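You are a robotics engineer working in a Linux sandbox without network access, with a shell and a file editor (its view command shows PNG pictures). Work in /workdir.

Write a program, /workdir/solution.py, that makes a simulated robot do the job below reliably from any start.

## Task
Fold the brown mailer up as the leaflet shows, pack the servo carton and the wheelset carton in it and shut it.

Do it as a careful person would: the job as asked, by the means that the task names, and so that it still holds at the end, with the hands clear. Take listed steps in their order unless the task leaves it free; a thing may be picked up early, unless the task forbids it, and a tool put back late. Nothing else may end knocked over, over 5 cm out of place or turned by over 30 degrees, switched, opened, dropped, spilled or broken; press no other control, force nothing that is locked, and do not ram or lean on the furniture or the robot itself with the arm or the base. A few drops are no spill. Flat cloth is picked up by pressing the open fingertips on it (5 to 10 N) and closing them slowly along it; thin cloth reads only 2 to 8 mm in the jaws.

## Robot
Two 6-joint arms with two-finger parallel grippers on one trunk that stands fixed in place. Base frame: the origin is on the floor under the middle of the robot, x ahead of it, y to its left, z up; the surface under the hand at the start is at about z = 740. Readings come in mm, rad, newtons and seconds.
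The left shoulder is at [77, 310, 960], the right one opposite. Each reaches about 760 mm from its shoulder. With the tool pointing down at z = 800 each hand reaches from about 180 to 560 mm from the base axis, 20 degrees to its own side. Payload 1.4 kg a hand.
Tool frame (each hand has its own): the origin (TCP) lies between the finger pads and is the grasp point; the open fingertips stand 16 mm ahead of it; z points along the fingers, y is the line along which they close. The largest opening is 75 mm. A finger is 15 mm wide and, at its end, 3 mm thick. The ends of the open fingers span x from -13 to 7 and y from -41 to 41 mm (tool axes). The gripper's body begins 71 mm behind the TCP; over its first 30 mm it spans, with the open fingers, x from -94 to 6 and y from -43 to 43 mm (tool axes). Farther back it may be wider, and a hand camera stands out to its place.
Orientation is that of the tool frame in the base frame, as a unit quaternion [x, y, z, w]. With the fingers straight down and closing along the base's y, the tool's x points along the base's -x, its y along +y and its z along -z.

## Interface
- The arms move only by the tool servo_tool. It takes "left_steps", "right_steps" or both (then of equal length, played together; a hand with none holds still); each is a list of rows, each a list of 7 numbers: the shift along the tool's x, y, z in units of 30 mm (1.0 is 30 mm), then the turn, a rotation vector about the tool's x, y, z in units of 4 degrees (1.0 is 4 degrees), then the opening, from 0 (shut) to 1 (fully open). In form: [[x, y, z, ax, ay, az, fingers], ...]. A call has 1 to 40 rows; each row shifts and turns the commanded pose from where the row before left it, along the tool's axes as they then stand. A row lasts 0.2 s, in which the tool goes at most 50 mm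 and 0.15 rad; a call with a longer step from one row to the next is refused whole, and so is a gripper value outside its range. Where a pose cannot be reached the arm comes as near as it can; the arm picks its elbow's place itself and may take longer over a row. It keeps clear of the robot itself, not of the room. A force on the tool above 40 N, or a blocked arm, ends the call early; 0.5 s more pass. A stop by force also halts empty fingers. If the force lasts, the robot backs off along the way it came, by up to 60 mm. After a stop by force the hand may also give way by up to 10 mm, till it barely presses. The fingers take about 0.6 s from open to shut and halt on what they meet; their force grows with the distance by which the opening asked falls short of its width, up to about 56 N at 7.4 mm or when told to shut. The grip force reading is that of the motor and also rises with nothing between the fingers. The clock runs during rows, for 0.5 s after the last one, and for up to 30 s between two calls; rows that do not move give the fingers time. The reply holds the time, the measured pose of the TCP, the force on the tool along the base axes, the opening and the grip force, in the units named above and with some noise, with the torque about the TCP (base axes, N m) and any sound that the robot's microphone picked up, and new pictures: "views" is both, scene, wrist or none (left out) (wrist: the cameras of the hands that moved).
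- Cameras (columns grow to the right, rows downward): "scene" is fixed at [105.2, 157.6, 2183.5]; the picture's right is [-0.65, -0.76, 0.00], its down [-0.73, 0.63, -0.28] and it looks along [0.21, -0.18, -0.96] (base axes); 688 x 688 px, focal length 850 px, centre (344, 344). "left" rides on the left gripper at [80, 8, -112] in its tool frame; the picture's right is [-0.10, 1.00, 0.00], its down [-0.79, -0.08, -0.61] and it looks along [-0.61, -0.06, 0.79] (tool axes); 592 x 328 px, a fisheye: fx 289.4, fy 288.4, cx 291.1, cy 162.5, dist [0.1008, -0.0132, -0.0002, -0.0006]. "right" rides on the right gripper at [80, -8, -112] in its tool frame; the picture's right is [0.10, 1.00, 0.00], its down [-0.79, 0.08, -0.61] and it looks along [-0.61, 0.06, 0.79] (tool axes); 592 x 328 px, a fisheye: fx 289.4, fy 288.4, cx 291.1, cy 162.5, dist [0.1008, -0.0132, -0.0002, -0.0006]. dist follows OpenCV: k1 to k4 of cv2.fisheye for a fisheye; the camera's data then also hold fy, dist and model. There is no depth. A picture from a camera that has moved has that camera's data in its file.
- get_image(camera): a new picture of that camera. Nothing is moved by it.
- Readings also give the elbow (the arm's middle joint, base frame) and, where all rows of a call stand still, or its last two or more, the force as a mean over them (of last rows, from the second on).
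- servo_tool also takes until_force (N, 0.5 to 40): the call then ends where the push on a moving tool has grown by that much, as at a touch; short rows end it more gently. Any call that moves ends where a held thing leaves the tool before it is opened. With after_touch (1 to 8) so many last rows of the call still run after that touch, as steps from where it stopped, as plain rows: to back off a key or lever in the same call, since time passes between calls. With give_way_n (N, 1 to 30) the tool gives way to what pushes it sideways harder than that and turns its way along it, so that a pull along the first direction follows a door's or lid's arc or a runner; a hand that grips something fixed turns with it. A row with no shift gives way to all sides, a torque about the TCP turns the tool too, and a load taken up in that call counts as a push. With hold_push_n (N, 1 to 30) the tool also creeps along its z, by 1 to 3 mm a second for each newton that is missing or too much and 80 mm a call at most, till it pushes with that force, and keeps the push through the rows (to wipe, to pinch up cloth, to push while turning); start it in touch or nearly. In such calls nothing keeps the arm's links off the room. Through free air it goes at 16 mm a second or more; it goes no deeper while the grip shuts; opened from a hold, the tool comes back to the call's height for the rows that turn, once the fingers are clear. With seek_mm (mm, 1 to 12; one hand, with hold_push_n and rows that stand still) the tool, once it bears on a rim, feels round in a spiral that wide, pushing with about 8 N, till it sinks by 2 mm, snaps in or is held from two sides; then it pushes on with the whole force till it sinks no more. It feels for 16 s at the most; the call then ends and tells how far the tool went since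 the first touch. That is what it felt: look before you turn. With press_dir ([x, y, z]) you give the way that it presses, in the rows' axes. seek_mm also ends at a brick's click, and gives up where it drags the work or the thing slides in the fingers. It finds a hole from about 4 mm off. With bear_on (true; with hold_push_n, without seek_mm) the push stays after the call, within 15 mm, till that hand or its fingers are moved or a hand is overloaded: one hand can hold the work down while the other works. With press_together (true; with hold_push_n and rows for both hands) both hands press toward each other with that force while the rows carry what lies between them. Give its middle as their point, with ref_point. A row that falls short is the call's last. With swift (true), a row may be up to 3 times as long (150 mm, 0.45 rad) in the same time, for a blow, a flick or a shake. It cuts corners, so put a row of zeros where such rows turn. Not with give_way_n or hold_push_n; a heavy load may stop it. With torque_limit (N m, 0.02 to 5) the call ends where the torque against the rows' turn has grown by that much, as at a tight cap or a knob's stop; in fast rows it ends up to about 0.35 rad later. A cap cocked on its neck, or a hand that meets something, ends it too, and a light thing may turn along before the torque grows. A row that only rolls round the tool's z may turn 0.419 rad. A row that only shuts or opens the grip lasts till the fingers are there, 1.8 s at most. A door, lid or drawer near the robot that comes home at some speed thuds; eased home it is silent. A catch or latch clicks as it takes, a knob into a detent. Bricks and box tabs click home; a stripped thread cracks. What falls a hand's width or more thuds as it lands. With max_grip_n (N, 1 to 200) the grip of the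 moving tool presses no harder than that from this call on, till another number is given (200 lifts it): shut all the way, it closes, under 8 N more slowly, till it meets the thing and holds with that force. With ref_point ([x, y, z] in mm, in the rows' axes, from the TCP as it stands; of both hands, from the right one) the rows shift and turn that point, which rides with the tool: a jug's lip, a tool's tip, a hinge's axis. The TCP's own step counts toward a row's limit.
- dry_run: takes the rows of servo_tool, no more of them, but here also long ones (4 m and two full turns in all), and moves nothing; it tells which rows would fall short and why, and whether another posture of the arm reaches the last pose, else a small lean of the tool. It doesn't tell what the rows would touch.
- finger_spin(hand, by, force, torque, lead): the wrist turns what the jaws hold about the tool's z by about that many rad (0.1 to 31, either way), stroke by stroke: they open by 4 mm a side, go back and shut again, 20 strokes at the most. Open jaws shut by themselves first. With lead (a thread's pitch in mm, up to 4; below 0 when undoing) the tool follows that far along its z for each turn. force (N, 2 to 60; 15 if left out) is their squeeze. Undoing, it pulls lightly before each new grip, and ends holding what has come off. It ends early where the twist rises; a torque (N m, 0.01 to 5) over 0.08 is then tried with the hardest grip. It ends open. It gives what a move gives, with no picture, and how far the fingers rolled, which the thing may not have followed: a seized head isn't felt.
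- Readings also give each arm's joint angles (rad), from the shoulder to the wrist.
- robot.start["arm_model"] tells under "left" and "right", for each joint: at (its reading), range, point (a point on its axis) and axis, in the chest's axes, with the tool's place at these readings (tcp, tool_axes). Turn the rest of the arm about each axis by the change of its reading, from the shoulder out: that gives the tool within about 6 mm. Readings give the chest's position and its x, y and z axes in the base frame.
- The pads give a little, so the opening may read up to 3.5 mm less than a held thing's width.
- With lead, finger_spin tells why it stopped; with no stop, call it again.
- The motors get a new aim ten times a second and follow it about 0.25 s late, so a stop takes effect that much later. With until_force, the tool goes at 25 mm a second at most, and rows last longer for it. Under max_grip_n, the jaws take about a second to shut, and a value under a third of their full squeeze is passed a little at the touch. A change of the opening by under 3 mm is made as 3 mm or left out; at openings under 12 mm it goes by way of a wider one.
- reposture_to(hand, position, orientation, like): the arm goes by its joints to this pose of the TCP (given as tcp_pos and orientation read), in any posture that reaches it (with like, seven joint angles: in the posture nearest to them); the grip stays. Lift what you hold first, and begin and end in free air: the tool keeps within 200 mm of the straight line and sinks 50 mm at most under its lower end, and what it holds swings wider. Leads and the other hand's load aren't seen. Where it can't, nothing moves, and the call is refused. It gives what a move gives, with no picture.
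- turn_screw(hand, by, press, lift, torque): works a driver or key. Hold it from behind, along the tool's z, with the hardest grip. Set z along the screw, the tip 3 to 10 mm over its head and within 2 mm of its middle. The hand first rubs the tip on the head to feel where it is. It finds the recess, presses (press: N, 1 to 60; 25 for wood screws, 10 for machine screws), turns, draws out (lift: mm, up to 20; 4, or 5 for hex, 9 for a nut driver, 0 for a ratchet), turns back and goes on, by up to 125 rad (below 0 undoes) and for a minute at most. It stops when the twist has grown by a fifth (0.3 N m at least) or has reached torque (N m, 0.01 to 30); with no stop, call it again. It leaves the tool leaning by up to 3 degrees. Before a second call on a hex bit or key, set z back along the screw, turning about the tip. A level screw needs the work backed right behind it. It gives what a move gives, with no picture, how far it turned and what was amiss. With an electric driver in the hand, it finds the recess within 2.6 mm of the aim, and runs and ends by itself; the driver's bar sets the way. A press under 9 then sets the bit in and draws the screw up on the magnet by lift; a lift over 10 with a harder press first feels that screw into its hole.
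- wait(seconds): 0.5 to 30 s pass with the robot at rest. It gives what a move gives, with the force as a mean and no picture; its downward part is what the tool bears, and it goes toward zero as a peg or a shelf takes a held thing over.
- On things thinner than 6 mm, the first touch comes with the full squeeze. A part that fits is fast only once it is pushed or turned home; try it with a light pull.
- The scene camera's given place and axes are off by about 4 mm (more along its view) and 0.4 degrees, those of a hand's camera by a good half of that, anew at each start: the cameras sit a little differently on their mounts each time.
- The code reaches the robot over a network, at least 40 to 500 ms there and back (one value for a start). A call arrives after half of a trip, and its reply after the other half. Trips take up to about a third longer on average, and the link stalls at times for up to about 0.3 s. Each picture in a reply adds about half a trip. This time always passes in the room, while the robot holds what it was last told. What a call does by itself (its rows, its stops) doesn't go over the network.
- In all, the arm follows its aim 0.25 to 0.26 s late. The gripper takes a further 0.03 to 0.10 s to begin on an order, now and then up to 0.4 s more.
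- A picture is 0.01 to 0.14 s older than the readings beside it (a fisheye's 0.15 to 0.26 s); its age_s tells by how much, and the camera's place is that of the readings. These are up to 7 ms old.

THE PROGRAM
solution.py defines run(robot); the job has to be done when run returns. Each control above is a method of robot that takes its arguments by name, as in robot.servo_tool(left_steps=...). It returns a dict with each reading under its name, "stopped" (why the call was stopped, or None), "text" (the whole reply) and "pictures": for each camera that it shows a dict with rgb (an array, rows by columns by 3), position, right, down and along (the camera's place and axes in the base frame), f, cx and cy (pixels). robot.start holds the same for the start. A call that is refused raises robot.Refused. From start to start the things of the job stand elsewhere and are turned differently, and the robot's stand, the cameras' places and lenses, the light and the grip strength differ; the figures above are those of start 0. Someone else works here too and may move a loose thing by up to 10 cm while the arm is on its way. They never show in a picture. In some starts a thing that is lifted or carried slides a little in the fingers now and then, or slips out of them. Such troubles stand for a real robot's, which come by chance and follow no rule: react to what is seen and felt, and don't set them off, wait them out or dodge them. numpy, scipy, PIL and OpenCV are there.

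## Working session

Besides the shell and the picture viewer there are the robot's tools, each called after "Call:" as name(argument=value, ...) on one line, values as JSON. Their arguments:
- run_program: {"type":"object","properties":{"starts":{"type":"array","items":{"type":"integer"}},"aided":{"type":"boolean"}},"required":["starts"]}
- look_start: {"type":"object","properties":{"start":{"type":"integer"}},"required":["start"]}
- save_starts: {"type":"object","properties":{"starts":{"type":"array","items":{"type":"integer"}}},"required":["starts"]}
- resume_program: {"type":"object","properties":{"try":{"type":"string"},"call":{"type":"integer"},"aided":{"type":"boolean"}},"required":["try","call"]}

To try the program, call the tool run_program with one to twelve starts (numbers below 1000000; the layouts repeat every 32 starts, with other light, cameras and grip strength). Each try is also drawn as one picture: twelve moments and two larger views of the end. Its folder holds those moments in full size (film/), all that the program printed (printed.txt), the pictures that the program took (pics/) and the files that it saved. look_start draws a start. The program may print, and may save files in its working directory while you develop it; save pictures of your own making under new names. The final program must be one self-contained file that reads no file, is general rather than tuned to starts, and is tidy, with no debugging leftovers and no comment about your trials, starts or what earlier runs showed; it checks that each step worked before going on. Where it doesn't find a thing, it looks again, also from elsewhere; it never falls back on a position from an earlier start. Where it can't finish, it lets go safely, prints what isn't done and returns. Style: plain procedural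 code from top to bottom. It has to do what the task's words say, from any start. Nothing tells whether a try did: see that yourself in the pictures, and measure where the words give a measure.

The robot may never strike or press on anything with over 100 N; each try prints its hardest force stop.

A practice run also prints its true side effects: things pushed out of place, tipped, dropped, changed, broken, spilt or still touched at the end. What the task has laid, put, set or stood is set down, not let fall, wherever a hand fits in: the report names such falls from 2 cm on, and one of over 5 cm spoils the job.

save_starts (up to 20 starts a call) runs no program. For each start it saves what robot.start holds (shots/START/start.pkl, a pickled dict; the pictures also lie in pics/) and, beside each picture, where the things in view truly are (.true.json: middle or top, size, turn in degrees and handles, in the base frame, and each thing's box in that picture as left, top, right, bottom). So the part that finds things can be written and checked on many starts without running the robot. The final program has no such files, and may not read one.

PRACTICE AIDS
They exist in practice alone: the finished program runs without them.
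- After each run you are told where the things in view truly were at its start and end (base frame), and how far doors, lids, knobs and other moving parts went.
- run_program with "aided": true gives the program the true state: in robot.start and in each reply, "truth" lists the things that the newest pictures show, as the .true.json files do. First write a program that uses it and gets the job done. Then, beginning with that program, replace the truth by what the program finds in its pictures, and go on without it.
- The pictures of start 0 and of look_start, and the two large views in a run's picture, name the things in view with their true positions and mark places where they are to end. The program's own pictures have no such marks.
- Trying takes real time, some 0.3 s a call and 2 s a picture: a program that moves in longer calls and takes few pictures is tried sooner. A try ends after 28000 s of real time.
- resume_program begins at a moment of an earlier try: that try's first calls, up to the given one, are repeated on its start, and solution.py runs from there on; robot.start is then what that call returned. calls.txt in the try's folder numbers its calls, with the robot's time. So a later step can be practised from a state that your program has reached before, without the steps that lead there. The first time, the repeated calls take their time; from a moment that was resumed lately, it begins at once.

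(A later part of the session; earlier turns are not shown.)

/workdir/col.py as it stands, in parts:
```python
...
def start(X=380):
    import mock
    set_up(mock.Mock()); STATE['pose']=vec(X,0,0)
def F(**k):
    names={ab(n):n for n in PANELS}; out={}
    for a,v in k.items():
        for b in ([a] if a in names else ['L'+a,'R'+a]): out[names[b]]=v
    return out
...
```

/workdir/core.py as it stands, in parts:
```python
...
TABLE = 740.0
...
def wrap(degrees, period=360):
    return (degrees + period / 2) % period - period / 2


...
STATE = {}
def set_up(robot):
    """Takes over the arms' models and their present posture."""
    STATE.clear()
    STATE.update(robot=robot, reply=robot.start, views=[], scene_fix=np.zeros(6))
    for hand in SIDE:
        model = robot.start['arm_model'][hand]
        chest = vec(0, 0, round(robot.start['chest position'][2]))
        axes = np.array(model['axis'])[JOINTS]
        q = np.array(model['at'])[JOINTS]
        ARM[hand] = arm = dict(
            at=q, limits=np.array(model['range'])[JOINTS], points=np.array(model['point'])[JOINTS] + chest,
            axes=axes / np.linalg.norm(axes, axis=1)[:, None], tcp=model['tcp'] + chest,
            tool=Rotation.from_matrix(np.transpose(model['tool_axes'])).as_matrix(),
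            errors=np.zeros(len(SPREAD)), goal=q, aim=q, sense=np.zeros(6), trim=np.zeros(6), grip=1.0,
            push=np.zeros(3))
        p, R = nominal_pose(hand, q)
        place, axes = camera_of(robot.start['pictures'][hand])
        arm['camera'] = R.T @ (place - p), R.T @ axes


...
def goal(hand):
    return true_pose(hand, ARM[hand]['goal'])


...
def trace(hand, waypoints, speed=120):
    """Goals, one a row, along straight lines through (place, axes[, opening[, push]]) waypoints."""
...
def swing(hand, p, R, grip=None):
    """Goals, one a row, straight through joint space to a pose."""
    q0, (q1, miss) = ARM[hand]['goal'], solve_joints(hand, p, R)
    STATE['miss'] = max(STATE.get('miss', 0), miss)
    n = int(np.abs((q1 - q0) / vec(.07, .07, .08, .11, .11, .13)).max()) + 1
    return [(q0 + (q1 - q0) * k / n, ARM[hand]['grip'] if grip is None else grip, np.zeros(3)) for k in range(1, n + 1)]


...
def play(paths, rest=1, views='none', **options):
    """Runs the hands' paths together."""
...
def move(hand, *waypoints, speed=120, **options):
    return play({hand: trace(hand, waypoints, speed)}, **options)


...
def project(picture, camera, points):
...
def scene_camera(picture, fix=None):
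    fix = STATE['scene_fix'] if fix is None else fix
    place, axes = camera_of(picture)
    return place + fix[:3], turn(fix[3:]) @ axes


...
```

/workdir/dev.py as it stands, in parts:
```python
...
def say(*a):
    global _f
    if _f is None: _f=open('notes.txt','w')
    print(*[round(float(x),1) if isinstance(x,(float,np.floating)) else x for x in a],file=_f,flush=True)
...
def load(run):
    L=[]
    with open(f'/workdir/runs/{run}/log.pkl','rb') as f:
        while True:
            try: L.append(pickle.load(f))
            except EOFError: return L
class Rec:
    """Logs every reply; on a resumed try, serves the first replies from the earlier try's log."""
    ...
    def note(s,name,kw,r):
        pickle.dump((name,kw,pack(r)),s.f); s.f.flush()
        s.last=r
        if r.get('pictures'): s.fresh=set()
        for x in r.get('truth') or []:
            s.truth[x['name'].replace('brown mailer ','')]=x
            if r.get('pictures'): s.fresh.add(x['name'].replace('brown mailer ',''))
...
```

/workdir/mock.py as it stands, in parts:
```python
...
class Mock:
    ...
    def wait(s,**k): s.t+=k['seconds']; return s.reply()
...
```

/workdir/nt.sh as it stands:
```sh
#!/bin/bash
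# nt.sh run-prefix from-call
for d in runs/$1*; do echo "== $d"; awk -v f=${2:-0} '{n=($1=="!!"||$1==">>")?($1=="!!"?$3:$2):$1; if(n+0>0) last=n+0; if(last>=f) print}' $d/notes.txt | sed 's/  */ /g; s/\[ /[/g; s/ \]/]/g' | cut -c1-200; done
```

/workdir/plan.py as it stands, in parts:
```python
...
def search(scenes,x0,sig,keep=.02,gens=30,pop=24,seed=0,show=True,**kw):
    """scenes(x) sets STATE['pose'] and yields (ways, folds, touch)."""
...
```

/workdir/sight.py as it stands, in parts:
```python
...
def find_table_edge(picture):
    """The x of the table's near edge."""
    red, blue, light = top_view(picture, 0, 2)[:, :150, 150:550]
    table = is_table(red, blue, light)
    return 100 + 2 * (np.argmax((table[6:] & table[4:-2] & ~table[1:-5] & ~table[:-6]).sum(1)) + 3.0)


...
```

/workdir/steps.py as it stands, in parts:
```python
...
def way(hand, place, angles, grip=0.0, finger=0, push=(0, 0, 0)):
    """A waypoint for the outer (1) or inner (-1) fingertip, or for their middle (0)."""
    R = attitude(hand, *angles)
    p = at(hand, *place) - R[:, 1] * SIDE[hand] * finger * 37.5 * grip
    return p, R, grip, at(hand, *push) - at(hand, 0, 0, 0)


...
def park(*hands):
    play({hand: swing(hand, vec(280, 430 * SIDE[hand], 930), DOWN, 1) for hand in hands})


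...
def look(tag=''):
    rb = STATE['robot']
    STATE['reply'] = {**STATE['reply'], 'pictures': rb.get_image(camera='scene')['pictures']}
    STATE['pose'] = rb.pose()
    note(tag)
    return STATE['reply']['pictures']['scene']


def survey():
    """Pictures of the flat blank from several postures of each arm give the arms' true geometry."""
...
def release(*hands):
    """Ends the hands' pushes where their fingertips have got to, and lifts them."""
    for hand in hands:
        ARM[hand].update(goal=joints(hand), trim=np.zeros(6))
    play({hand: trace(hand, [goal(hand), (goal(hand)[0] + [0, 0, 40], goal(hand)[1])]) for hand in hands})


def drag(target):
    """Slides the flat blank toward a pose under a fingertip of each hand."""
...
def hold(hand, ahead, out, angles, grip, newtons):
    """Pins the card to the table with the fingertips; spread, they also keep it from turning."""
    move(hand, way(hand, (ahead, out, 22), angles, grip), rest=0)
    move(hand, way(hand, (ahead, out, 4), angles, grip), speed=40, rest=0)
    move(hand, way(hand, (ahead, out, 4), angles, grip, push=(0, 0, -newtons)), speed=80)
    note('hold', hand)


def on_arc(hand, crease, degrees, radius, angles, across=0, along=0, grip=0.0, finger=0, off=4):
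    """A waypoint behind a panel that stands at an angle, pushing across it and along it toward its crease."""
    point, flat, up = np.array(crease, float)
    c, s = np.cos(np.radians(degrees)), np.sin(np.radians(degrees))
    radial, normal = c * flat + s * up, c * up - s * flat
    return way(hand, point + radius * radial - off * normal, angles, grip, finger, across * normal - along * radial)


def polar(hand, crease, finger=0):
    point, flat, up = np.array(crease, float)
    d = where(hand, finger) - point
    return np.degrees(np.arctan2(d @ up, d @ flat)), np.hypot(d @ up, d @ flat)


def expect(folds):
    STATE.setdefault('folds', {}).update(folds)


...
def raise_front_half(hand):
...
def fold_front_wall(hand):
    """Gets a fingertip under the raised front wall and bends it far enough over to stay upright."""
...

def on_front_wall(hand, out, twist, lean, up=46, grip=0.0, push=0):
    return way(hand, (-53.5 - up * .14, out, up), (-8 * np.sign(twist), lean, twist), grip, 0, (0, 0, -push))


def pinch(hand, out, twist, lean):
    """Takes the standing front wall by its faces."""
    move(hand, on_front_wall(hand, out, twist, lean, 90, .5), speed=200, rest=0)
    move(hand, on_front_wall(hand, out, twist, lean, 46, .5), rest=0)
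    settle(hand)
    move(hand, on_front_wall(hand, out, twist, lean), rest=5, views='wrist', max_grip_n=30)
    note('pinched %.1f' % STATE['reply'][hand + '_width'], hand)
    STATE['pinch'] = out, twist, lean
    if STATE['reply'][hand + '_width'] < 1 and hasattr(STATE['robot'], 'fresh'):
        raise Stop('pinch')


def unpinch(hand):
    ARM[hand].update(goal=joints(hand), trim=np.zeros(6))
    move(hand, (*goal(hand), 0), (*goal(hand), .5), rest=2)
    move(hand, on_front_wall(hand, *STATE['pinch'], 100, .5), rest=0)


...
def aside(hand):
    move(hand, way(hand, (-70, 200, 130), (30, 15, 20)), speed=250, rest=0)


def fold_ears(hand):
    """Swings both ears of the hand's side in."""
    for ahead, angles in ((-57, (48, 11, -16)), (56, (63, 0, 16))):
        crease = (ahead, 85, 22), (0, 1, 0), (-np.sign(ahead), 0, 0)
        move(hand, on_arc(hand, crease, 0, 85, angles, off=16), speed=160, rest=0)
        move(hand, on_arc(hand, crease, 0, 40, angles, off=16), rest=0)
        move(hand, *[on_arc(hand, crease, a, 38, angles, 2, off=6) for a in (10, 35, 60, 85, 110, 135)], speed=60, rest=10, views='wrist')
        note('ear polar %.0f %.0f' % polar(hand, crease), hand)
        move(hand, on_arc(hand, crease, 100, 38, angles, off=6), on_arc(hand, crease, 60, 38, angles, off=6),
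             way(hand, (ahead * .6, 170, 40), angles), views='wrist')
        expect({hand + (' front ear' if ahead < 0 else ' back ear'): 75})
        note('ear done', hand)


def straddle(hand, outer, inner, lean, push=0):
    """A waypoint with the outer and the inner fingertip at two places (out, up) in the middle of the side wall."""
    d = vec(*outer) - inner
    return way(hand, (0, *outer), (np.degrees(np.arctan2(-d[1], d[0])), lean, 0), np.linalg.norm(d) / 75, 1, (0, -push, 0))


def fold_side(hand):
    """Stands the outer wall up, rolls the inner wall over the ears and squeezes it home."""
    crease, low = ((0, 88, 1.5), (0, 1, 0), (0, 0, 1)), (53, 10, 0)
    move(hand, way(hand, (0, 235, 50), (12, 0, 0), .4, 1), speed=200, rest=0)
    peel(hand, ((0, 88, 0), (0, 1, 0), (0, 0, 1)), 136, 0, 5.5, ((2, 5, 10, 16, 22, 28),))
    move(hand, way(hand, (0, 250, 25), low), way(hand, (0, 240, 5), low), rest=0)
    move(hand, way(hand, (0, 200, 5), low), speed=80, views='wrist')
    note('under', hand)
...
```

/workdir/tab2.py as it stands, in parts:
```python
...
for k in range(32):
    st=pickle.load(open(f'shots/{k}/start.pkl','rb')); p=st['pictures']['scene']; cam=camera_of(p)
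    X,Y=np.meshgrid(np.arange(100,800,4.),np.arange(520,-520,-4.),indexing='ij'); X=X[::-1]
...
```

```bash
cd /workdir && cp solution.py sol028.py && cp steps.py steps028.py && cat > solution.py <<'E'
import sys; sys.path.insert(0,'/workdir')
import steps
from steps import *
from dev import Rec
def run(robot):
    robot=Rec(robot,'028_start15',67)
    try: job(robot)
    except Stop as e: say('STOP',e)
def bw(hand):
    other, pin, low = OTHER[hand], (0, 39, 9), (52, 10, 74)
    crease = (54, -32, 1.5), (1, 0, 0), (0, 0, 1)
    move(other, way(other, (-110, 120, 100), (15, 20, -45), .75), way(other, (-22, 197, 70), pin, .65), rest=0)
    hold(other, -22, 197, pin, .65, 14)
    release(hand)
    move(hand, way(hand, (150, -32, 90), (35, 10, 85)), way(hand, (305, -32, 70), low), speed=200, rest=0)
    look('behind')
    move(hand, way(hand, (300, -32, 5), low), way(hand, (250, -32, 5), low), speed=80, views='wrist')
    note('under', hand)
    path = [on_arc(hand, crease, a, np.interp(a, (60, 130), (192, 150)), np.array(low) + np.clip((a - 70) / 70, 0, 1) * vec(-14, 0, 14), 1.3 + (a > 140))
            for a in (10, 25, 40, 55, 70, 85, 100, 115, 130, 140, 148)]
    for part in (path[:3], path[3:6], path[6:]):
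        move(hand, *part, views='wrist')
        note('push polar %.0f %.0f' % polar(hand, crease), hand)
    rb=STATE['robot']
    def back():
        move(hand, *[on_arc(hand, crease, a, 152, (45, 10, 80)) for a in (130, 110, 90, 66)], views='wrist'); note('off',hand)
    def again(top,f=2.3):
        move(hand, *[on_arc(hand, crease, a, 150, (40, 10, 85),f*(a==top)) for a in (90,110,130,140,top) if a<=top], views='wrist'); note('again',hand)
    rb.wait(seconds=30); look('30 s'); back()
    for k in range(3): rb.wait(seconds=5); look('free')
    again(148); rb.wait(seconds=30); rb.wait(seconds=30); look('60 more'); back()
    again(154,3.5); rb.wait(seconds=8); look('harder'); back()
    rb.wait(seconds=20); look('free')
def job(robot):
    set_up(robot); park('left','right'); look('start'); survey()
    STATE['edge']=find_table_edge(look()); say('edge',STATE['edge'])
    front='left' if STATE['pose'][2]<0 else 'right'; back=OTHER[front]; s=SIDE[front]
    target=vec(388,40*s,-74*s)
    for k in range(4):
        drag(target); look('dragged')
        if abs(wrap(STATE['pose'][2]-target[2]))<6 and np.linalg.norm((STATE['pose']-target)[:2])<15: break
    play({h:trace(h,[(goal(h)[0]+[0,60*SIDE[h],50],goal(h)[1])]) for h in SIDE})
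    raise_front_half(front); look(); fold_front_wall(front); look()
    bw(back)
E
```

```text
(no output)
```

Call:
resume_program(try="028_start15", call=67, aided=true)

```text
start 15: the program ran to its end; ended at 312 s after 20 calls; force stops 0; side effects: swap box left inner is still touched; picture: runs/029_start15/film.png
truly, at the start (base frame, mm): brown mailer middle [466.0, -48.0, 741.0], turned -102.0 degrees; servo carton middle [497.0, 254.0, 750.0], turned 159.0 degrees; brown mailer inside top [470.0, -49.0, 743.0], turned -102.0 degrees; wheelset carton middle [537.0, -374.0, 749.0], turned 172.0 degrees; brown mailer left front ear middle [407.0, 76.0, 741.0], turned to -0.0 degrees (shut 90.0, open 0.0); brown mailer front wall middle [382.0, -30.0, 741.0], turned to 0.0 degrees (shut 90.0, open 0.0); brown mailer left outer wall middle [492.0, 70.0, 741.0], turned to -0.0 degrees (shut 90.0, open 0.0); brown mailer left wall top middle [500.0, 105.0, 741.0], turned to 0.0 degrees (shut 90.0, open 0.0); brown mailer left inner wall middle [508.0, 139.0, 741.0], turned to 0.0 degrees (shut 90.0, open 0.0); brown mailer right front ear middle [360.0, -136.0, 741.0], turned to -0.0 degrees (shut 90.0, open 0.0); brown mailer left back ear middle [573.0, 40.0, 741.0], turned to 0.0 degrees (shut 90.0, open 0.0); brown mailer back wall middle [551.0, -67.0, 741.0], turned to -0.0 degrees (shut 90.0, open 0.0); brown mailer right outer wall middle [440.0, -167.0, 741.0], turned to -0.0 degrees (shut 90.0, open 0.0); brown mailer right inner wall middle [425.0, -236.0, 741.0], turned to 0.0 degrees (shut 90.0, open 0.0); brown mailer right wall top middle [433.0, -202.0, 741.0], turned to 0.0 degrees (shut 90.0, open 0.0); brown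 mailer right back ear middle [526.0, -173.0, 741.0], turned to 0.0 degrees (shut 90.0, open 0.0)
truly, at the end (base frame, mm): brown mailer middle [401.0, 35.0, 742.0], turned -168.0 degrees; servo carton middle [497.0, 254.0, 750.0], turned 159.0 degrees; brown mailer inside top [402.0, 32.0, 743.0], turned -168.0 degrees; wheelset carton middle [537.0, -374.0, 749.0], turned 172.0 degrees; brown mailer left inner wall middle [589.0, 77.0, 741.0], turned to 0.4 degrees (shut 90.0, open 0.0); brown mailer left wall top middle [554.0, 69.0, 742.0], turned to -0.4 degrees (shut 90.0, open 0.0); brown mailer left outer wall middle [519.0, 61.0, 742.0], turned to 0.0 degrees (shut 90.0, open 0.0); brown mailer lid middle [414.0, -24.0, 858.0], turned to 8.7 degrees (shut 90.0, open 0.0); brown mailer tuck flap middle [414.0, -21.0, 940.0], turned to 1.3 degrees (shut 90.0, open 0.0); brown mailer left front ear middle [495.0, 117.0, 772.0], turned to -0.8 degrees (shut 90.0, open 0.0); brown mailer left lid wing middle [513.0, -3.0, 858.0], turned to -0.3 degrees (shut 90.0, open 0.0); brown mailer left back ear middle [520.0, 2.0, 772.0], turned to -0.8 degrees (shut 90.0, open 0.0); brown mailer back wall middle [413.0, -21.0, 774.0], turned to 82.8 degrees (shut 90.0, open 0.0); brown mailer right lid wing middle [315.0, -46.0, 859.0], turned to -0.3 degrees (shut 90.0, open 0.0); brown mailer right back ear middle [307.0, -45.0, 772.0], turned to -0.8 degrees (shut 90.0, open 0.0); brown mailer front wall middle [388.0, 93.0, 773.0], turned to 80.6 degrees (shut 90.0, open 0.0)
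truly, parts that move: brown mailer left front ear turns from 90 (shut) to 0 (open) degrees: -0 at the start, -9.1 to -0 on the way, -0.8 at the end; brown mailer front wall turns from 90 (shut) to 0 (open) degrees: 0 at the start, 0 to 139.4 on the way, 80.6 at the end; brown mailer left outer wall turns from 90 (shut) to 0 (open) degrees: -0 at the start, -0.7 to 2.2 on the way, 0 at the end; brown mailer left wall top turns from 90 (shut) to 0 (open) degrees: 0 at the start, -0.5 to 0.3 on the way, -0.4 at the end; brown mailer left inner wall turns from 90 (shut) to 0 (open) degrees: 0 at the start, 0 to 0.6 on the way, 0.4 at the end; brown mailer right front ear turns from 90 (shut) to 0 (open) degrees: -0 at the start, -9.1 to -0 on the way, -0.9 at the end; brown mailer left back ear turns from 90 (shut) to 0 (open) degrees: 0 at the start, -7.7 to 0.1 on the way, -0.8 at the end; brown mailer back wall turns from 90 (shut) to 0 (open) degrees: -0 at the start, -0 to 139.9 on the way, 82.8 at the end
```

```bash
cd /workdir && ./nt.sh 029 66
```

```text
== runs/029_start15
66 154 push polar 85 178 r [70.2 -32. 178.5] f [-0.5 0. 0.] [403. 31. -76.] BW=78.9 FW=82.1 lid=10.2 TF=2.4
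67 157 push polar 146 153 r [-73.6 -29.7 86.1] f [-0.6 -0.1 -2.] [403. 31. -76.] BW=137.0 FW=82.1 LBE=-2.0 lid=17.7
69 157 30 s [403. 31. -76.] BW=138.9 FW=82.1 LBE=-6.3 lid=16.6
70 192 off r [122.7 -33.7 137.] f [-1. -0.2 -0.4] [403. 31. -76.] BW=81.6 FW=82.1 lid=6.1
72 192 free [403. 31. -76.] BW=81.5 FW=82.1 lid=6.1
74 192 free [403. 31. -76.] BW=81.5 FW=82.1 lid=6.1
76 192 free [403. 31. -76.] BW=81.5 FW=82.1 lid=6.1
77 212 again r [-70.4 -27.9 82.8] f [-1.3 -0.4 -1.7] [403. 31. -76.] BW=137.4 FW=82.1 LBE=-2.5 lid=18.6
80 212 60 more [403. 32. -77.] BW=139.8 FW=82.1 LBE=-7.4 lid=17.3
81 276 off r [124. -31.3 135.5] f [-1.5 -0.4 -0.8] [403. 32. -77.] BW=82.4 FW=82.1 lid=6.9
82 280 again r [-75.3 -27.6 73.2] f [-3.6 -1.5 -4.7] [401. 34. -77.] BW=138.2 FW=81.7 LBE=-3.4 lid=23.2
84 280 harder [401. 35. -78.] BW=139.9 FW=80.6 LBE=-7.7 lid=20.5
85 292 off r [121.6 -36.4 137.9] f [-0.3 0.3 0.5] [401. 35. -78.] BW=82.8 FW=80.6 lid=8.7
87 292 free [401. 35. -78.] BW=82.8 FW=80.6 lid=8.7
```

```bash
cd /workdir && python3 sheet.py 028_start2 131 137 sr 4 132,133,135,136 && python3 -c "
import dev
L=dev.load('028_start2')
for n in (0,95,135):
  for x in L[n][2].get('truth') or []:
    if 'carton' in x['name']: print(n,x['name'],x['centre'],x['yaw'])
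"
```

```text
0 servo carton [379.0, 344.0, 750.0] -70.0
0 wheelset carton [441.0, -266.0, 749.0] 87.0
95 servo carton [379.0, 344.0, 750.0] -70.0
95 wheelset carton [414.0, -287.0, 749.0] 122.0
135 servo carton [379.0, 344.0, 750.0] -70.0
135 wheelset carton [411.0, -265.0, 749.0] 106.0
```

View /workdir/v/a.png

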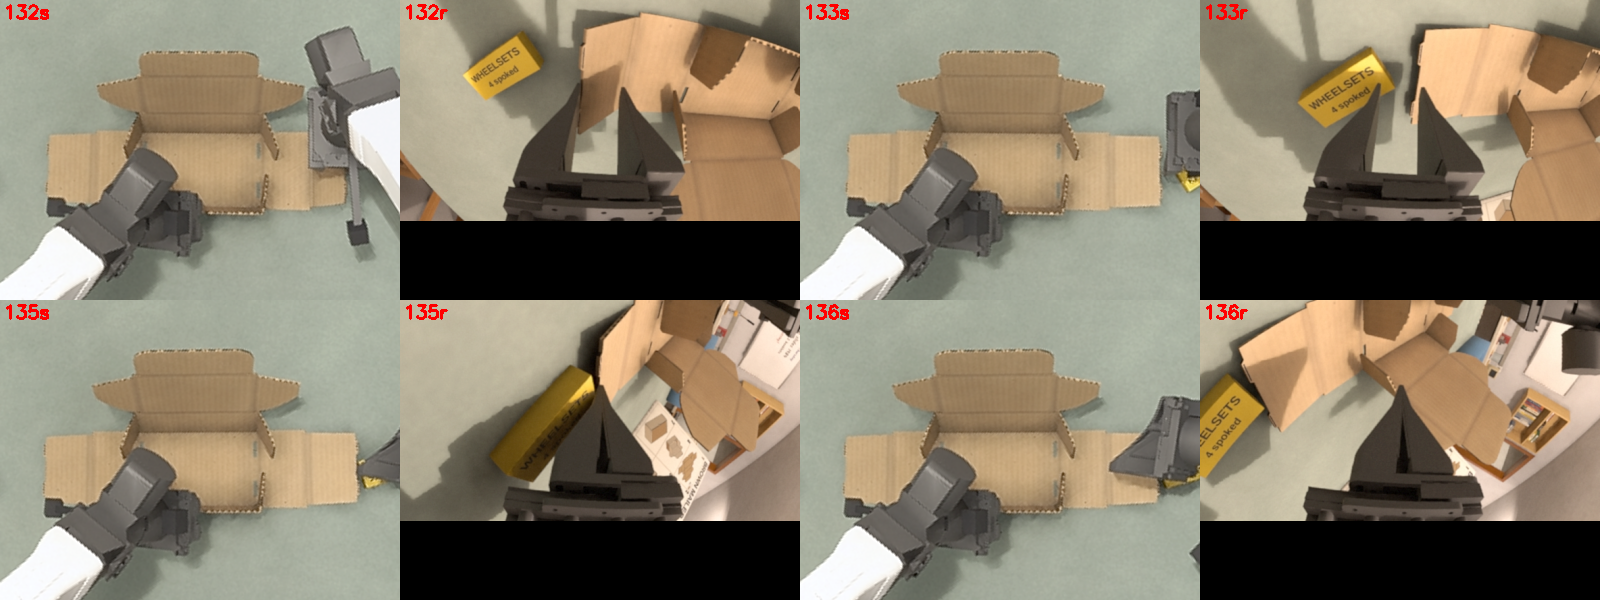

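```bash
cd /workdir && cat > t.py <<'E'
from plan import *
import sys
start()
mode=sys.argv[2]
def ear_crease(ahead,wall,z):
    return (ahead+np.sign(ahead)*z/np.tan(np.radians(wall)),85,z),(0,1,0),(-np.sign(ahead),0,0)
def scenes(x):
    STATE['pose']=vec(410,0,0)
    H=way('right',(-55,24,46),(0,31,90),0.04,0,(0,0,-8))
    A=np.reshape(x[:9],(3,3))
    for th in (-15,0,40,80,115,150):
        ang=[np.interp(th,(0,80,150),A[:,k]) for k in range(3)]
        for bw in (76,86):
            w=on_arc('left',ear_crease(54,80,x[9]),max(th,0),min(x[10],42),ang,2,off=4 if th>=0 else 16)
            yield {'right':H,'left':w},F(FW=90,BW=bw,lid=6,LFE=84,LBE=max(th,0),RFE=0,RBE=0),{'left':'LBE!','right':'FW!'}
x0={'a':[63,0,10,58,10,0,50,20,-10,22,38],'b':[10,55,80,-10,45,80,-25,30,80,25,38],'c':[45,25,30,25,35,40,0,40,50,25,38],'d':[55,-10,-30,45,0,-50,30,15,-70,25,38]}[mode]
search(scenes,x0,[12]*9+[4,2],seed=int(sys.argv[1]),gens=22,pop=20,keep=.005)
E
(python3 t.py 0 a > /tmp/a.txt; python3 t.py 0 c > /tmp/c.txt) & (python3 t.py 0 b > /tmp/b.txt; python3 t.py 0 d > /tmp/d.txt); wait; for m in a b c d; do echo $m; cut -d'|' -f2,3 /tmp/$m.txt | awk 'NR==1||NR%2==0' | cut -c1-170; done
```

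```text
a
best 5.5 [48, -9, 0, 53, -5, -23, 60, -2, -39, 22, 31]
 l[6, 72, 52, 62, 42, -1] outer-tip:LBE5 outer:LBE5 inner-tip:LBE4 inner:LBE3 | gap162 tool/tool
 l[7, 69, 60, 58, 42, 0] outer-tip:LBE0 outer:LBE1 inner-tip:LBE0 inner:LBE0 | gap155 tool/tool
 l[6, 53, 93, 24, 40, 19] outer-tip:LBE0 outer:LBE2 inner-tip:LBE0 inner:LBE0 | gap143 tool/tool
 l[8, 45, 115, -10, 43, 41] outer-tip:LBE0 inner-tip:LBE0 | gap125 tool/tool
 l[11, 45, 126, -34, 49, 57] outer-tip:LBE2 inner-tip:LBE1 | gap108 tool/tool
 l[15, 47, 131, -52, 57, 69] outer-tip:LBE2 inner-tip:LBE1 arm:LIW16 | gap85 tool/tool
b
best 3.1 [25, 59, 46, -44, 52, 90, -45, 62, 90, 48, 39]
 l[6, 38, 122, -28, 44, -4] outer-tip:LBE1 outer:LBE5 inner-tip:LBE0 inner:LBE5 cam:T5 | gap134 tool/tool
 l[6, 37, 125, -30, 44, -4] outer-tip:LBE0 inner-tip:LBE0 cam:T5 | gap131 tool/tool
 l[13, 28, 133, -26, 52, -44] outer-tip:LBE0 inner-tip:LBE0 | gap78 tool/tip
 l[18, 33, 147, -56, 52, -74] outer-tip:LBE0 inner-tip:LBE0 | gap76 tip/tip
 l[19, 37, 144, -60, 48, -71] outer-tip:LBE2 inner-tip:LBE3 | gap62 tip/tip
 l[19, 42, 138, -62, 44, -70] outer-tip:LBE0 inner-tip:LBE1 | gap55 tip/tip
c
best 3.9 [47, 46, 40, 53, 43, 11, 32, 55, 3, 50, 37]
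 l[3, 47, 102, 1, 33, 1] outer-tip:LBE2 inner-tip:LBE1 | gap154 tool/tool
 l[3, 45, 106, -1, 33, 1] outer-tip:LBE0 inner-tip:LBE0 | gap150 tool/tool
 l[5, 39, 126, -30, 41, 23] outer-tip:LBE0 inner-tip:LBE0 | gap133 tool/tool
 l[11, 37, 139, -54, 54, 42] outer-tip:LBE0 inner-tip:LBE0 | gap103 tool/tip
 l[22, 33, 143, -57, 76, 43] outer-tip:LBE2 inner-tip:LBE1 | gap56 tool/tip
 l[31, 33, 140, -54, 97, 41] outer-tip:LBE4 inner-tip:LBE4 | gap23 tool/tip
d
best 2.2 [48, -3, -46, 46, -26, -63, 51, -27, -75, 42, 36]
 l[7, 38, 122, -20, 61, 63] outer-tip:LBE0 outer:LBE2 inner-tip:LBE0 inner:LBE3 | gap104 tool/tip
 l[8, 37, 125, -22, 61, 63] outer-tip:LBE0 inner-tip:LBE0 | gap105 tool/tip
 l[7, 36, 128, -21, 56, 67] outer-tip:LBE0 outer:LBE3 inner-tip:LBE0 inner:LBE3 | gap103 tool/tool
 l[9, 38, 129, -24, 52, 74] outer-tip:LBE0 inner-tip:LBE0 inner:LBE5 | gap88 tool/tool
 l[13, 39, 134, -39, 58, 84] outer-tip:LBE0 inner-tip:LBE0 | gap62 tool/tool
 l[17, 41, 135, -48, 65, 92] outer-tip:LBE4 inner-tip:LBE3 | gap43 tool/tool
```

```bash
cd /workdir && cat > top2.py <<'E'
import pickle,sys
from sight import *
T=[]
for k in range(32):
    s=pickle.load(open(f'shots/{k}/start.pkl','rb')); p=s['pictures']['scene']; STATE['scene_fix']=np.zeros(6)
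    X,Y=np.mgrid[860:100:-4.,700:-700:-4.]
    uv=project(p,scene_camera(p),np.dstack([X,Y,X*0+TABLE])).astype('f4')
    im=cv2.remap(p['rgb'],uv[...,0],uv[...,1],cv2.INTER_LINEAR)[...,::-1].copy()
    for x,y in ((400,450),(400,-450)): cv2.circle(im,(int((700-y)/4),int((860-x)/4)),11,(0,0,255),1)
    cv2.putText(im,str(k),(3,14),0,.5,(0,0,255),1); T.append(im)
cv2.imwrite('v/a.png',np.vstack([np.hstack(T[i:i+4]) for i in range(0,32,4)]))
E
python3 top2.py
```

```text
(no output)
```

View /workdir/v/a.png

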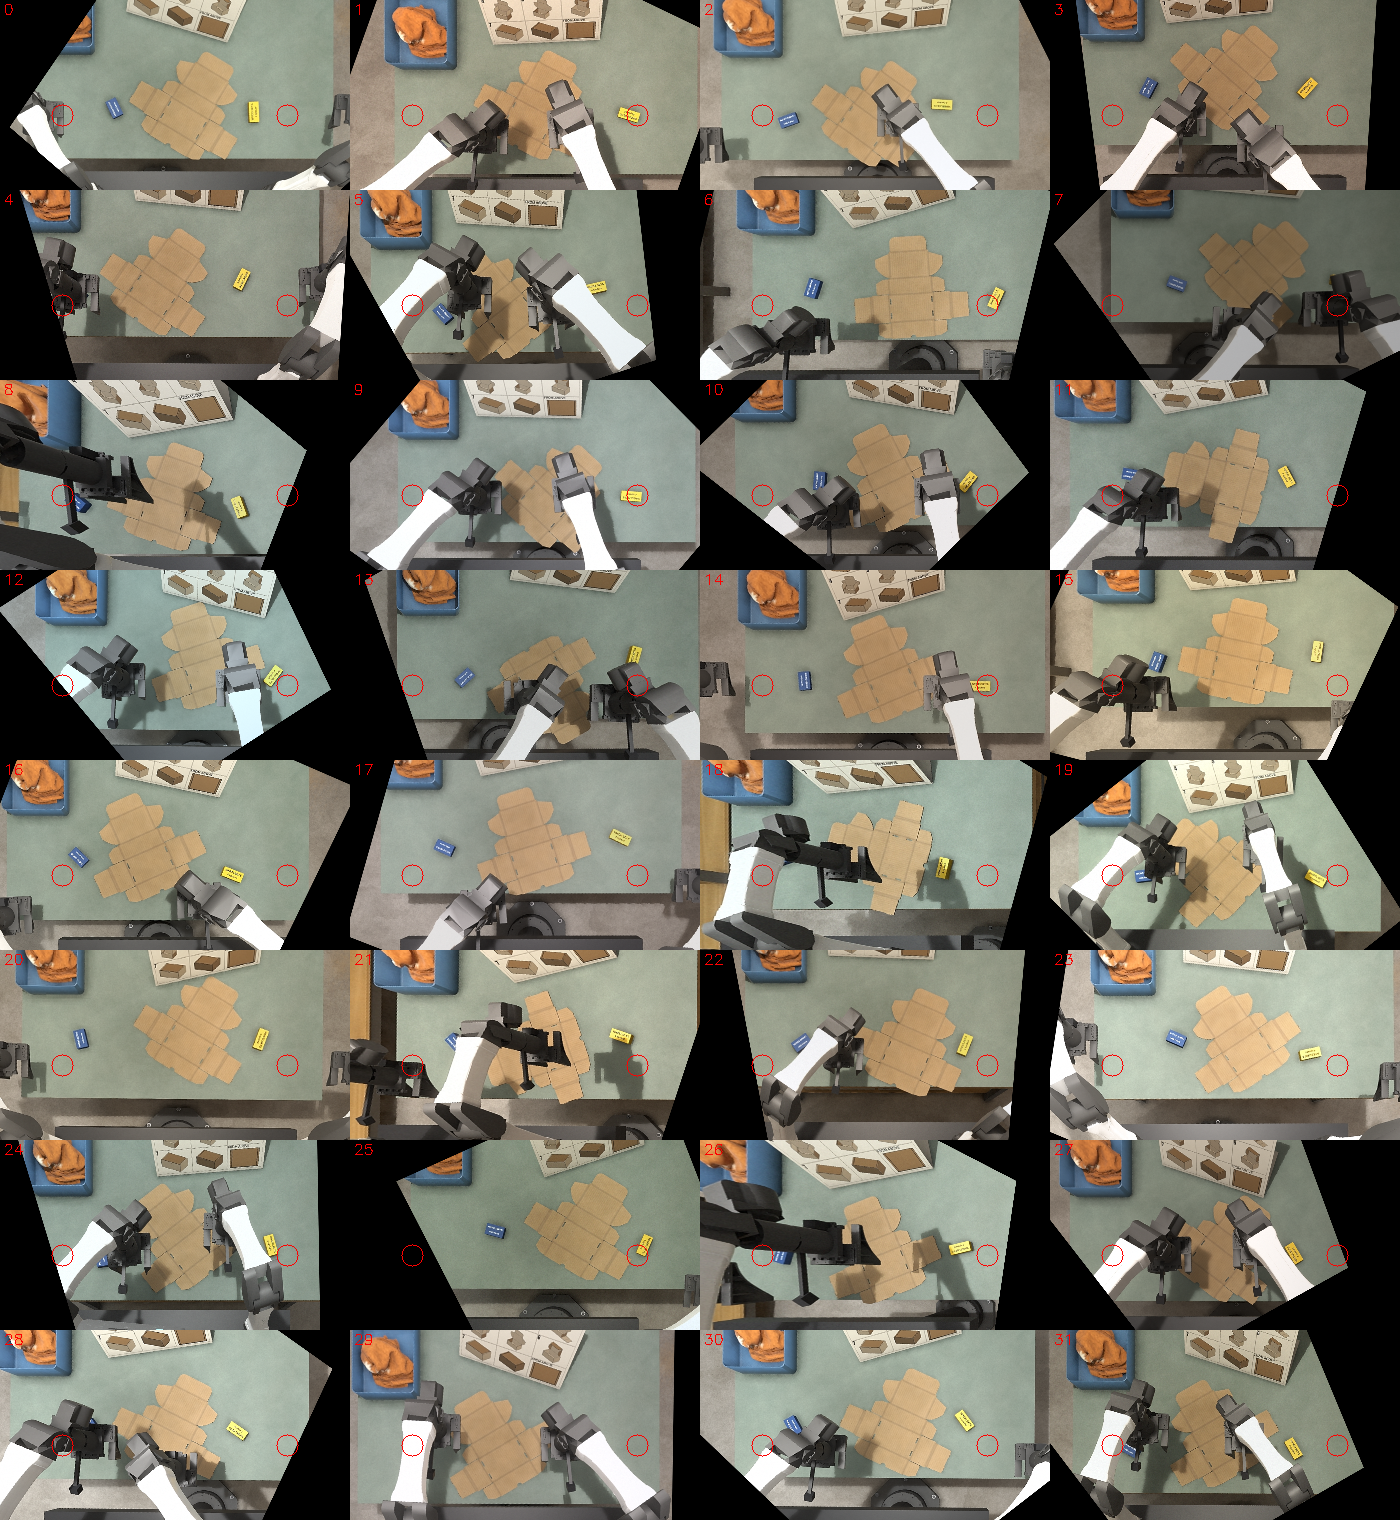

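```bash
cd /workdir && python3 - <<'E'
s=open('steps.py').read()
a=s.index('def on_front_wall'); b=s.index('def pinch(')
s=s[:a]+'''def on_front_wall(hand, out, twist, lean, up=46, grip=0.0, push=0, slant=8):
    return way(hand, (-53.5 - up * .14 * slant / 8, out, up), (-slant * np.sign(twist), lean, twist), grip, 0, (0, 0, -push))


'''+s[b:]
a=s.index('def fold_ears'); b=s.index('def straddle')
s=s[:a]+'''def fold_ears(hand):
    """Swings both ears of the hand's side in."""
    for ahead, radius, first, last in ((-54, 38, (48, 11, -16), (48, 11, -16)), (58, 33, (50, -8, 0), (60, -2, -38))):
        crease = (ahead, 85, 22), (0, 1, 0), (-np.sign(ahead), 0, 0)
        angles = {a: np.array(first) + a / 140 * (np.array(last) - first) for a in range(0, 141, 20)}
        move(hand, on_arc(hand, crease, 0, 85, first, off=18), speed=160, rest=0)
        move(hand, on_arc(hand, crease, 0, radius + 2, first, off=18), rest=0)
        move(hand, *[on_arc(hand, crease, a, radius, angles[a], 2, off=6) for a in range(20, 141, 20)], speed=60, rest=10, views='wrist')
        note('ear polar %.0f %.0f' % polar(hand, crease), hand)
        move(hand, *[on_arc(hand, crease, a, radius, angles[a], off=6) for a in (100, 60)],
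             way(hand, (ahead * .6, 170, 40), angles[60]), views='wrist')
        expect({hand + (' front ear' if ahead < 0 else ' back ear'): 80})
        note('ear done', hand)


def nudge_back_wall(hand):
    """Pushes the lid from behind, at its wing, till the back wall stands upright again."""
    angles = (60, 0, 10)
    move(hand, way(hand, (60, 175, 70), angles), way(hand, (130, 170, 105), angles), way(hand, (130, 105, 105), angles), speed=160, rest=0)
    move(hand, way(hand, (90, 105, 120), angles), way(hand, (44, 105, 125), angles), speed=70, views='wrist')
    note('nudged', hand)
    move(hand, way(hand, (80, 110, 125), angles), speed=40, rest=0)
    move(hand, way(hand, (80, 180, 125), angles), views='wrist')
    note('nudge done', hand)


'''+s[b:]
open('steps.py','w').write(s)
s=open('sol028.py').read()
s=s.replace("Rec(robot) if","Rec(robot,'028_start15',96) if")
a=s.index("    play({front:swing(front,*way(front,(-70,200")
s=s[:a]+'''    move(back,on_front_wall(back,24,90,31,push=8,slant=0))
    play({front:swing(front,*way(front,(-70,200,110),(48,11,-16))[:3])},rest=0)
    fold_ears(front); look('ears'); move(back,on_front_wall(back,24,90,31)); unpinch(back); aside(back); look()
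    move(front,way(front,(-60,170,120),(20,20,30),.5),speed=200,rest=0)
    pinch(front,42,90,31); move(front,on_front_wall(front,42,90,31,push=8,slant=0)); look()
    fold_ears(back); nudge_back_wall(back); look('ears')
    fold_side(back); look('side')
'''
open('solution.py','w').write(s)
E
python3 off.py 395,34,-73 | cut -c1-210 | awk '$1>=80'
```

```text
94 HIT job:28>fold_ears:275 r.fin:RFE0@14/15
98 HIT job:28>fold_ears:275 r.fin:RBE0@4/14
99 HIT job:28>fold_ears:277 r.fin:RBE0@5/9
101 HIT job:28>nudge_back_wall:287 r.fin:RLW0@4/7
101 214 nudged r [ 44.2 106.1 124.5] f [-0.1 -0.3 -0.2] MISS 15.0
102 HIT job:28>nudge_back_wall:289 r.fin:RLW0@0/5
103 217 nudge done r [ 79.4 178.5 124.5] f [0.1 0.3 0.2] MISS 3.2
117 GAP job:29>fold_side:314 9.9 tip/tool row 4/5
117 HIT job:29>fold_side:314 r.fin:ROW1@4/5
118 HIT job:29>fold_side:314 r.fin:ROW2@0/2
119 HIT job:29>fold_side:316 r.fin:ROW1@0/3 r.fin:RFE1@2/3 r.fin:RWT0@2/3 r.fin:RIW0@2/3
t 251.60000000000008
```

```bash
cd /workdir && cat > t.py <<'E'
from plan import *
import sys
start()
mode=sys.argv[2]
def scenes(x):
    STATE['pose']=vec(412,0,0)
    H=way('right',(-54,42,46),(0,31,90),0.04,0,(0,0,-8))
    crease=((54,x[3],1.5),(1,0,0),(0,0,1))
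    for bw,a,out in ((58,45,50),(58,45,0),(62,62,0),(80,80,0),(92,92,0)):
        w=on_arc('left',((54,x[3]+out,1.5),(1,0,0),(0,0,1)),a+(3 if mode=='a' else 0),x[4],x[:3],0.5,off=4)
        yield {'right':H,'left':w},F(FW=90,BW=bw,lid=6,FE=84,BE=80),{'left':'LLW! BW lid' if a==bw else '','right':'FW!'}
x0={'a':[55,15,0,115,120],'b':[60,0,5,72,45]}[mode]
search(scenes,x0,[10,12,15,8,10],seed=int(sys.argv[1]),gens=20,pop=20,keep=.02)
E
python3 t.py 0 a > /tmp/a.txt & python3 t.py 0 b > /tmp/b.txt; wait; for m in a b; do echo $m; cut -d'|' -f2,3 /tmp/$m.txt | cut -c1-170; done
```

```text
a
best 0.1 [59, 10, -1, 117, 123]
 l[-3, 60, 67, 38, 32, 12]  | gap232 tip/tool
 l[3, 57, 72, 27, 34, 22]  | gap199 tip/tool
 l[3, 49, 83, 24, 34, 22] outer-tip:LLW0 outer:LLW0 inner-tip:LLW0 inner:LLW0 | gap172 tip/tool
 l[3, 40, 96, 19, 34, 23] outer-tip:LLW0 outer:LLW0 inner-tip:LLW0 inner:LLW0 | gap146 tip/tool
 l[3, 35, 104, 16, 34, 23] outer-tip:LLW0 outer:LLW1 inner-tip:LLW0 inner:LLW0 | gap133 tip/tool
b
best 11.1 [72, -11, -12, 82, 106]
 l[-1, 82, 34, 64, 18, 3]  | gap210 tip/tool
 l[5, 74, 51, 39, 18, 20]  | gap182 tip/tool
 l[5, 65, 66, 33, 18, 21] outer-tip:lid5,LLW0 outer:LLW0 inner-tip:lid4,LLW0 inner:LLW0 | gap156 tip/tool
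 l[5, 56, 81, 26, 19, 22] outer-tip:lid5,LLW0 outer:LLW0 inner-tip:lid4,LLW0 inner:LLW0 | gap129 tip/tool
 l[5, 52, 89, 21, 19, 22] outer-tip:lid5,LLW0 outer:LLW0 inner-tip:lid4,LLW0 inner:LLW0 | gap115 tip/tool
```

```bash
cd /workdir && python3 - <<'E'
s=open('steps.py').read()
a=s.index("    angles = (60, 0, 10)"); b=s.index('def straddle')
s=s[:a]+'''    angles = (58, 12, -3)
    inside, outside = (((54, out, 1.5), (1, 0, 0), (0, 0, 1)) for out in (117, 170))
    move(hand, on_arc(hand, outside, 48, 123, angles), on_arc(hand, inside, 48, 123, angles), speed=160, rest=0)
    move(hand, *[on_arc(hand, inside, a, 123, angles, .5) for a in (65, 80, 98)], speed=80, views='wrist')
    note('nudged', hand)
    move(hand, on_arc(hand, inside, 78, 123, angles), speed=30, rest=0)
    move(hand, on_arc(hand, outside, 74, 123, angles), views='wrist')
    note('nudge done', hand)


'''+s[b:]
open('steps.py','w').write(s)
E
python3 off.py 395,34,-73 | cut -c1-210 | awk '$1>=80'
```

```text
94 HIT job:28>fold_ears:275 r.fin:RFE0@14/15
98 HIT job:28>fold_ears:275 r.fin:RBE0@4/14
99 HIT job:28>fold_ears:277 r.fin:RBE0@5/9
117 GAP job:29>fold_side:315 9.9 tip/tool row 4/5
117 HIT job:29>fold_side:315 r.fin:ROW1@4/5
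118 HIT job:29>fold_side:315 r.fin:ROW2@0/2
119 HIT job:29>fold_side:317 r.fin:ROW1@0/3 r.fin:RFE1@2/3 r.fin:RWT0@2/3 r.fin:RIW0@2/3
t 251.60000000000008
```

Call:
resume_program(try="028_start15", call=96, aided=true)

```text
start 15: the program ran to its end; ended at 329 s after 56 calls; force stops 0; side effects: swap box front is still touched; swap box right inner is still touched; picture: runs/030_start15/film.png
truly, at the start (base frame, mm): brown mailer middle [466.0, -48.0, 741.0], turned -102.0 degrees; servo carton middle [497.0, 254.0, 750.0], turned 159.0 degrees; brown mailer inside top [470.0, -49.0, 743.0], turned -102.0 degrees; wheelset carton middle [537.0, -374.0, 749.0], turned 172.0 degrees; brown mailer left front ear middle [407.0, 76.0, 741.0], turned to -0.0 degrees (shut 90.0, open 0.0); brown mailer front wall middle [382.0, -30.0, 741.0], turned to 0.0 degrees (shut 90.0, open 0.0); brown mailer left outer wall middle [492.0, 70.0, 741.0], turned to -0.0 degrees (shut 90.0, open 0.0); brown mailer left wall top middle [500.0, 105.0, 741.0], turned to 0.0 degrees (shut 90.0, open 0.0); brown mailer left inner wall middle [508.0, 139.0, 741.0], turned to 0.0 degrees (shut 90.0, open 0.0); brown mailer right front ear middle [360.0, -136.0, 741.0], turned to -0.0 degrees (shut 90.0, open 0.0); brown mailer left back ear middle [573.0, 40.0, 741.0], turned to 0.0 degrees (shut 90.0, open 0.0); brown mailer back wall middle [551.0, -67.0, 741.0], turned to -0.0 degrees (shut 90.0, open 0.0); brown mailer right outer wall middle [440.0, -167.0, 741.0], turned to -0.0 degrees (shut 90.0, open 0.0); brown mailer right inner wall middle [425.0, -236.0, 741.0], turned to 0.0 degrees (shut 90.0, open 0.0); brown mailer right wall top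 middle [433.0, -202.0, 741.0], turned to 0.0 degrees (shut 90.0, open 0.0); brown mailer right back ear middle [526.0, -173.0, 741.0], turned to 0.0 degrees (shut 90.0, open 0.0)
truly, at the end (base frame, mm): brown mailer middle [416.0, -3.0, 743.0], turned -90.0 degrees; servo carton middle [444.0, 307.0, 750.0], turned 126.0 degrees; wheelset carton middle [537.0, -374.0, 749.0], turned 172.0 degrees; brown mailer right inner wall middle [416.0, -96.0, 816.0], turned to 67.6 degrees (shut 90.0, open 0.0); brown mailer left front ear middle [387.0, 87.0, 772.0], turned to 80.1 degrees (shut 90.0, open 0.0); brown mailer front wall middle [363.0, -2.0, 775.0], turned to 90.8 degrees (shut 90.0, open 0.0); brown mailer right wall top middle [416.0, -126.0, 802.0], turned to 35.5 degrees (shut 90.0, open 0.0); brown mailer right front ear middle [386.0, -88.0, 775.0], turned to 87.5 degrees (shut 90.0, open 0.0); brown mailer right outer wall middle [416.0, -109.0, 771.0], turned to 56.8 degrees (shut 90.0, open 0.0); brown mailer right back ear middle [454.0, -92.0, 779.0], turned to 78.9 degrees (shut 90.0, open 0.0); brown mailer right lid wing middle [490.0, -103.0, 860.0], turned to 1.4 degrees (shut 90.0, open 0.0); brown mailer left back ear middle [455.0, 88.0, 777.0], turned to 75.3 degrees (shut 90.0, open 0.0); brown mailer left outer wall middle [417.0, 118.0, 742.0], turned to 0.8 degrees (shut 90.0, open 0.0); brown mailer lid middle [492.0, -2.0, 858.0], turned to 5.3 degrees (shut 90.0, open 0.0); brown mailer back wall middle [478.0, -3.0, 775.0], turned to 77.3 degrees (shut 90.0, open 0.0); brown mailer left wall top middle [417.0, 154.0, 742.0], turned to -0.1 degrees (shut 90.0, open 0.0)
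truly, parts that move: brown mailer left front ear turns from 90 (shut) to 0 (open) degrees: -0 at the start, -0.9 to 145.1 on the way, 80.1 at the end; brown mailer front wall turns from 90 (shut) to 0 (open) degrees: 0 at the start, 0 to 91.3 on the way, 90.8 at the end; brown mailer left outer wall turns from 90 (shut) to 0 (open) degrees: -0 at the start, -0 to 0.8 on the way, 0.8 at the end; brown mailer left wall top turns from 90 (shut) to 0 (open) degrees: 0 at the start, -0.1 to 0 on the way, -0.1 at the end; brown mailer left inner wall turns from 90 (shut) to 0 (open) degrees: 0 at the start, 0 to 0.1 on the way, 0.1 at the end; brown mailer right front ear turns from 90 (shut) to 0 (open) degrees: -0 at the start, -0.9 to 148.8 on the way, 87.5 at the end; brown mailer left back ear turns from 90 (shut) to 0 (open) degrees: 0 at the start, -5.2 to 138.3 on the way, 75.3 at the end; brown mailer back wall turns from 90 (shut) to 0 (open) degrees: -0 at the start, -0 to 138.3 on the way, 77.3 at the end
```

```bash
cd /workdir && ./nt.sh 030 96
```

```text
== runs/030_start15
96 214 canonical [414. -2. 0.] 
97 ~ FW=91
101 ~ LFE=145
101 228 ear polar 137 34 l [-30.7 59.6 20.6] f [-0.9 -1.8 -1.3] [414. -3. -1.] 
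102 ~ LFE=80
102 230 ear done l [-29.6 170.8 39.9] f [-0.9 0.3 0.2] [414. -3. -1.] 
105 ~ LBE=138 BW=65
105 239 ear polar 131 32 l [34.3 64.2 22.3] f [1. -1.3 -0.6] [413. -2. 0.] 
106 ~ LBE=75
106 242 ear done l [34.3 173.4 36.5] f [-0.5 -1.4 -0.7] [413. -2. 0.] 
107 242 ears [413. -2. 0.] 
108 ~ FW=83
112 249 [414. -3. 0.] 
119 ~ L=5
119 262 pinched 2.7 l [-59.6 42.6 47.9] f [-0.2 -0.4 -0.3] [417. -3. -1.] 
120 ~ FW=90
121 263 [418. -4. 0.] 
124 ~ RFE=149
124 272 ear polar 143 36 r [-32.4 56.3 22.1] f [-0.4 -0.6 -0.2] [418. -3. 0.] 
125 ~ RFE=82
125 274 ear done r [-29.3 171. 40.6] f [-0.7 0.3 0.6] [418. -3. 0.] 
127 ~ RBE=1
128 ~ BW=63 RBE=141
128 283 ear polar 135 32 r [35.4 62.1 26.] f [0.7 -0.2 0.3] [417. -4. -1.] 
129 ~ RBE=77
129 285 ear done r [36.4 173.7 38.6] f [-0.5 -1.3 -0.5] [417. -4. -1.] 
131 ~ BW=93 RLW=8
131 290 nudged r [39.9 115.8 119.6] f [-0.7 0.9 0.6] [416. -4. -1.] 
132 ~ BW=80 RLW=2
133 294 nudge done r [92.3 172.6 118.2] f [-0.1 -0.7 0.2] [416. -4. -1.] 
134 294 ears [416. -4. -1.] 
138 301 edge r [-2.2 230.7 -1.3] f [0.3 -7. -6.1] [416. -4. -1.] 
139 ~ ROW=4 RIW=22 RWT=35
139 303 peel 28 polar 33 117 r [3.8 186. 63.] f [-0. -1.8 -2.3] [417. -1. 0.] 
140 ~ ROW=-0 RIW=4 RWT=11
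140 305 off r [-2.6 251.5 33.] f [0.1 -0.5 -0.2] [417. -1. 0.] 
142 ~ RIW=7 RWT=14
142 309 under r [-2.1 200.8 3.4] f [0.1 -0.3 0.1] [417. -1. 0.] 
143 ~ RFE=86 ROW=46 RIW=12 RWT=24
143 311 up polar 59 107 r [-1.2 142.7 94.] f [0.4 -1.5 -0.] [417. -1. 0.] 
144 ~ RFE=88 BW=77 ROW=72 RBE=84
144 313 up polar 88 107 r [-1.1 92.1 108.8] f [0.2 -0.5 -0.4] [417. -1. 0.] 
145 ~ ROW=90 RIW=16 RWT=30 RBE=91
145 315 roll r [-5. 87.2 57.2] f [2.3 -4.8 -2.7] [417. -1. 0.] 
146 ~ RFE=90 RIW=25 RWT=61 RBE=95
146 318 roll r [-1. 85.1 59.5] f [2.1 -3.2 -2.9] [417. -1. 0.] 
147 ~ RIW=56 RWT=67 RBE=96
147 320 roll r [5.1 83.8 46.9] f [1.9 -3.1 -5.] [418. 0. 0.] 
148 ~ RIW=96 RWT=57 RBE=92
!! stopped 148 stopped in row 3 (right hand): the held thing left the tool; the commanded 
148 322 roll r [10.7 85.1 31.5] f [0. -0. 0.] [418. 0. 0.] 
149 ~ RIW=122 RBE=90
149 325 squeezed 8.5 r [10.9 80.3 29.] f [0.7 -0.8 -4.3] [418. 1. 0.] 
150 ~ BW=78 RIW=112 RWT=48
151 ~ FW=91 RFE=88 ROW=57 RIW=68 RWT=36 RBE=79
151 329 side done r [-10.3 81.6 89.7] f [0.9 -0.1 -1.9] [416. -3. 0.] 
152 329 side [416. -3. 0.] 
```

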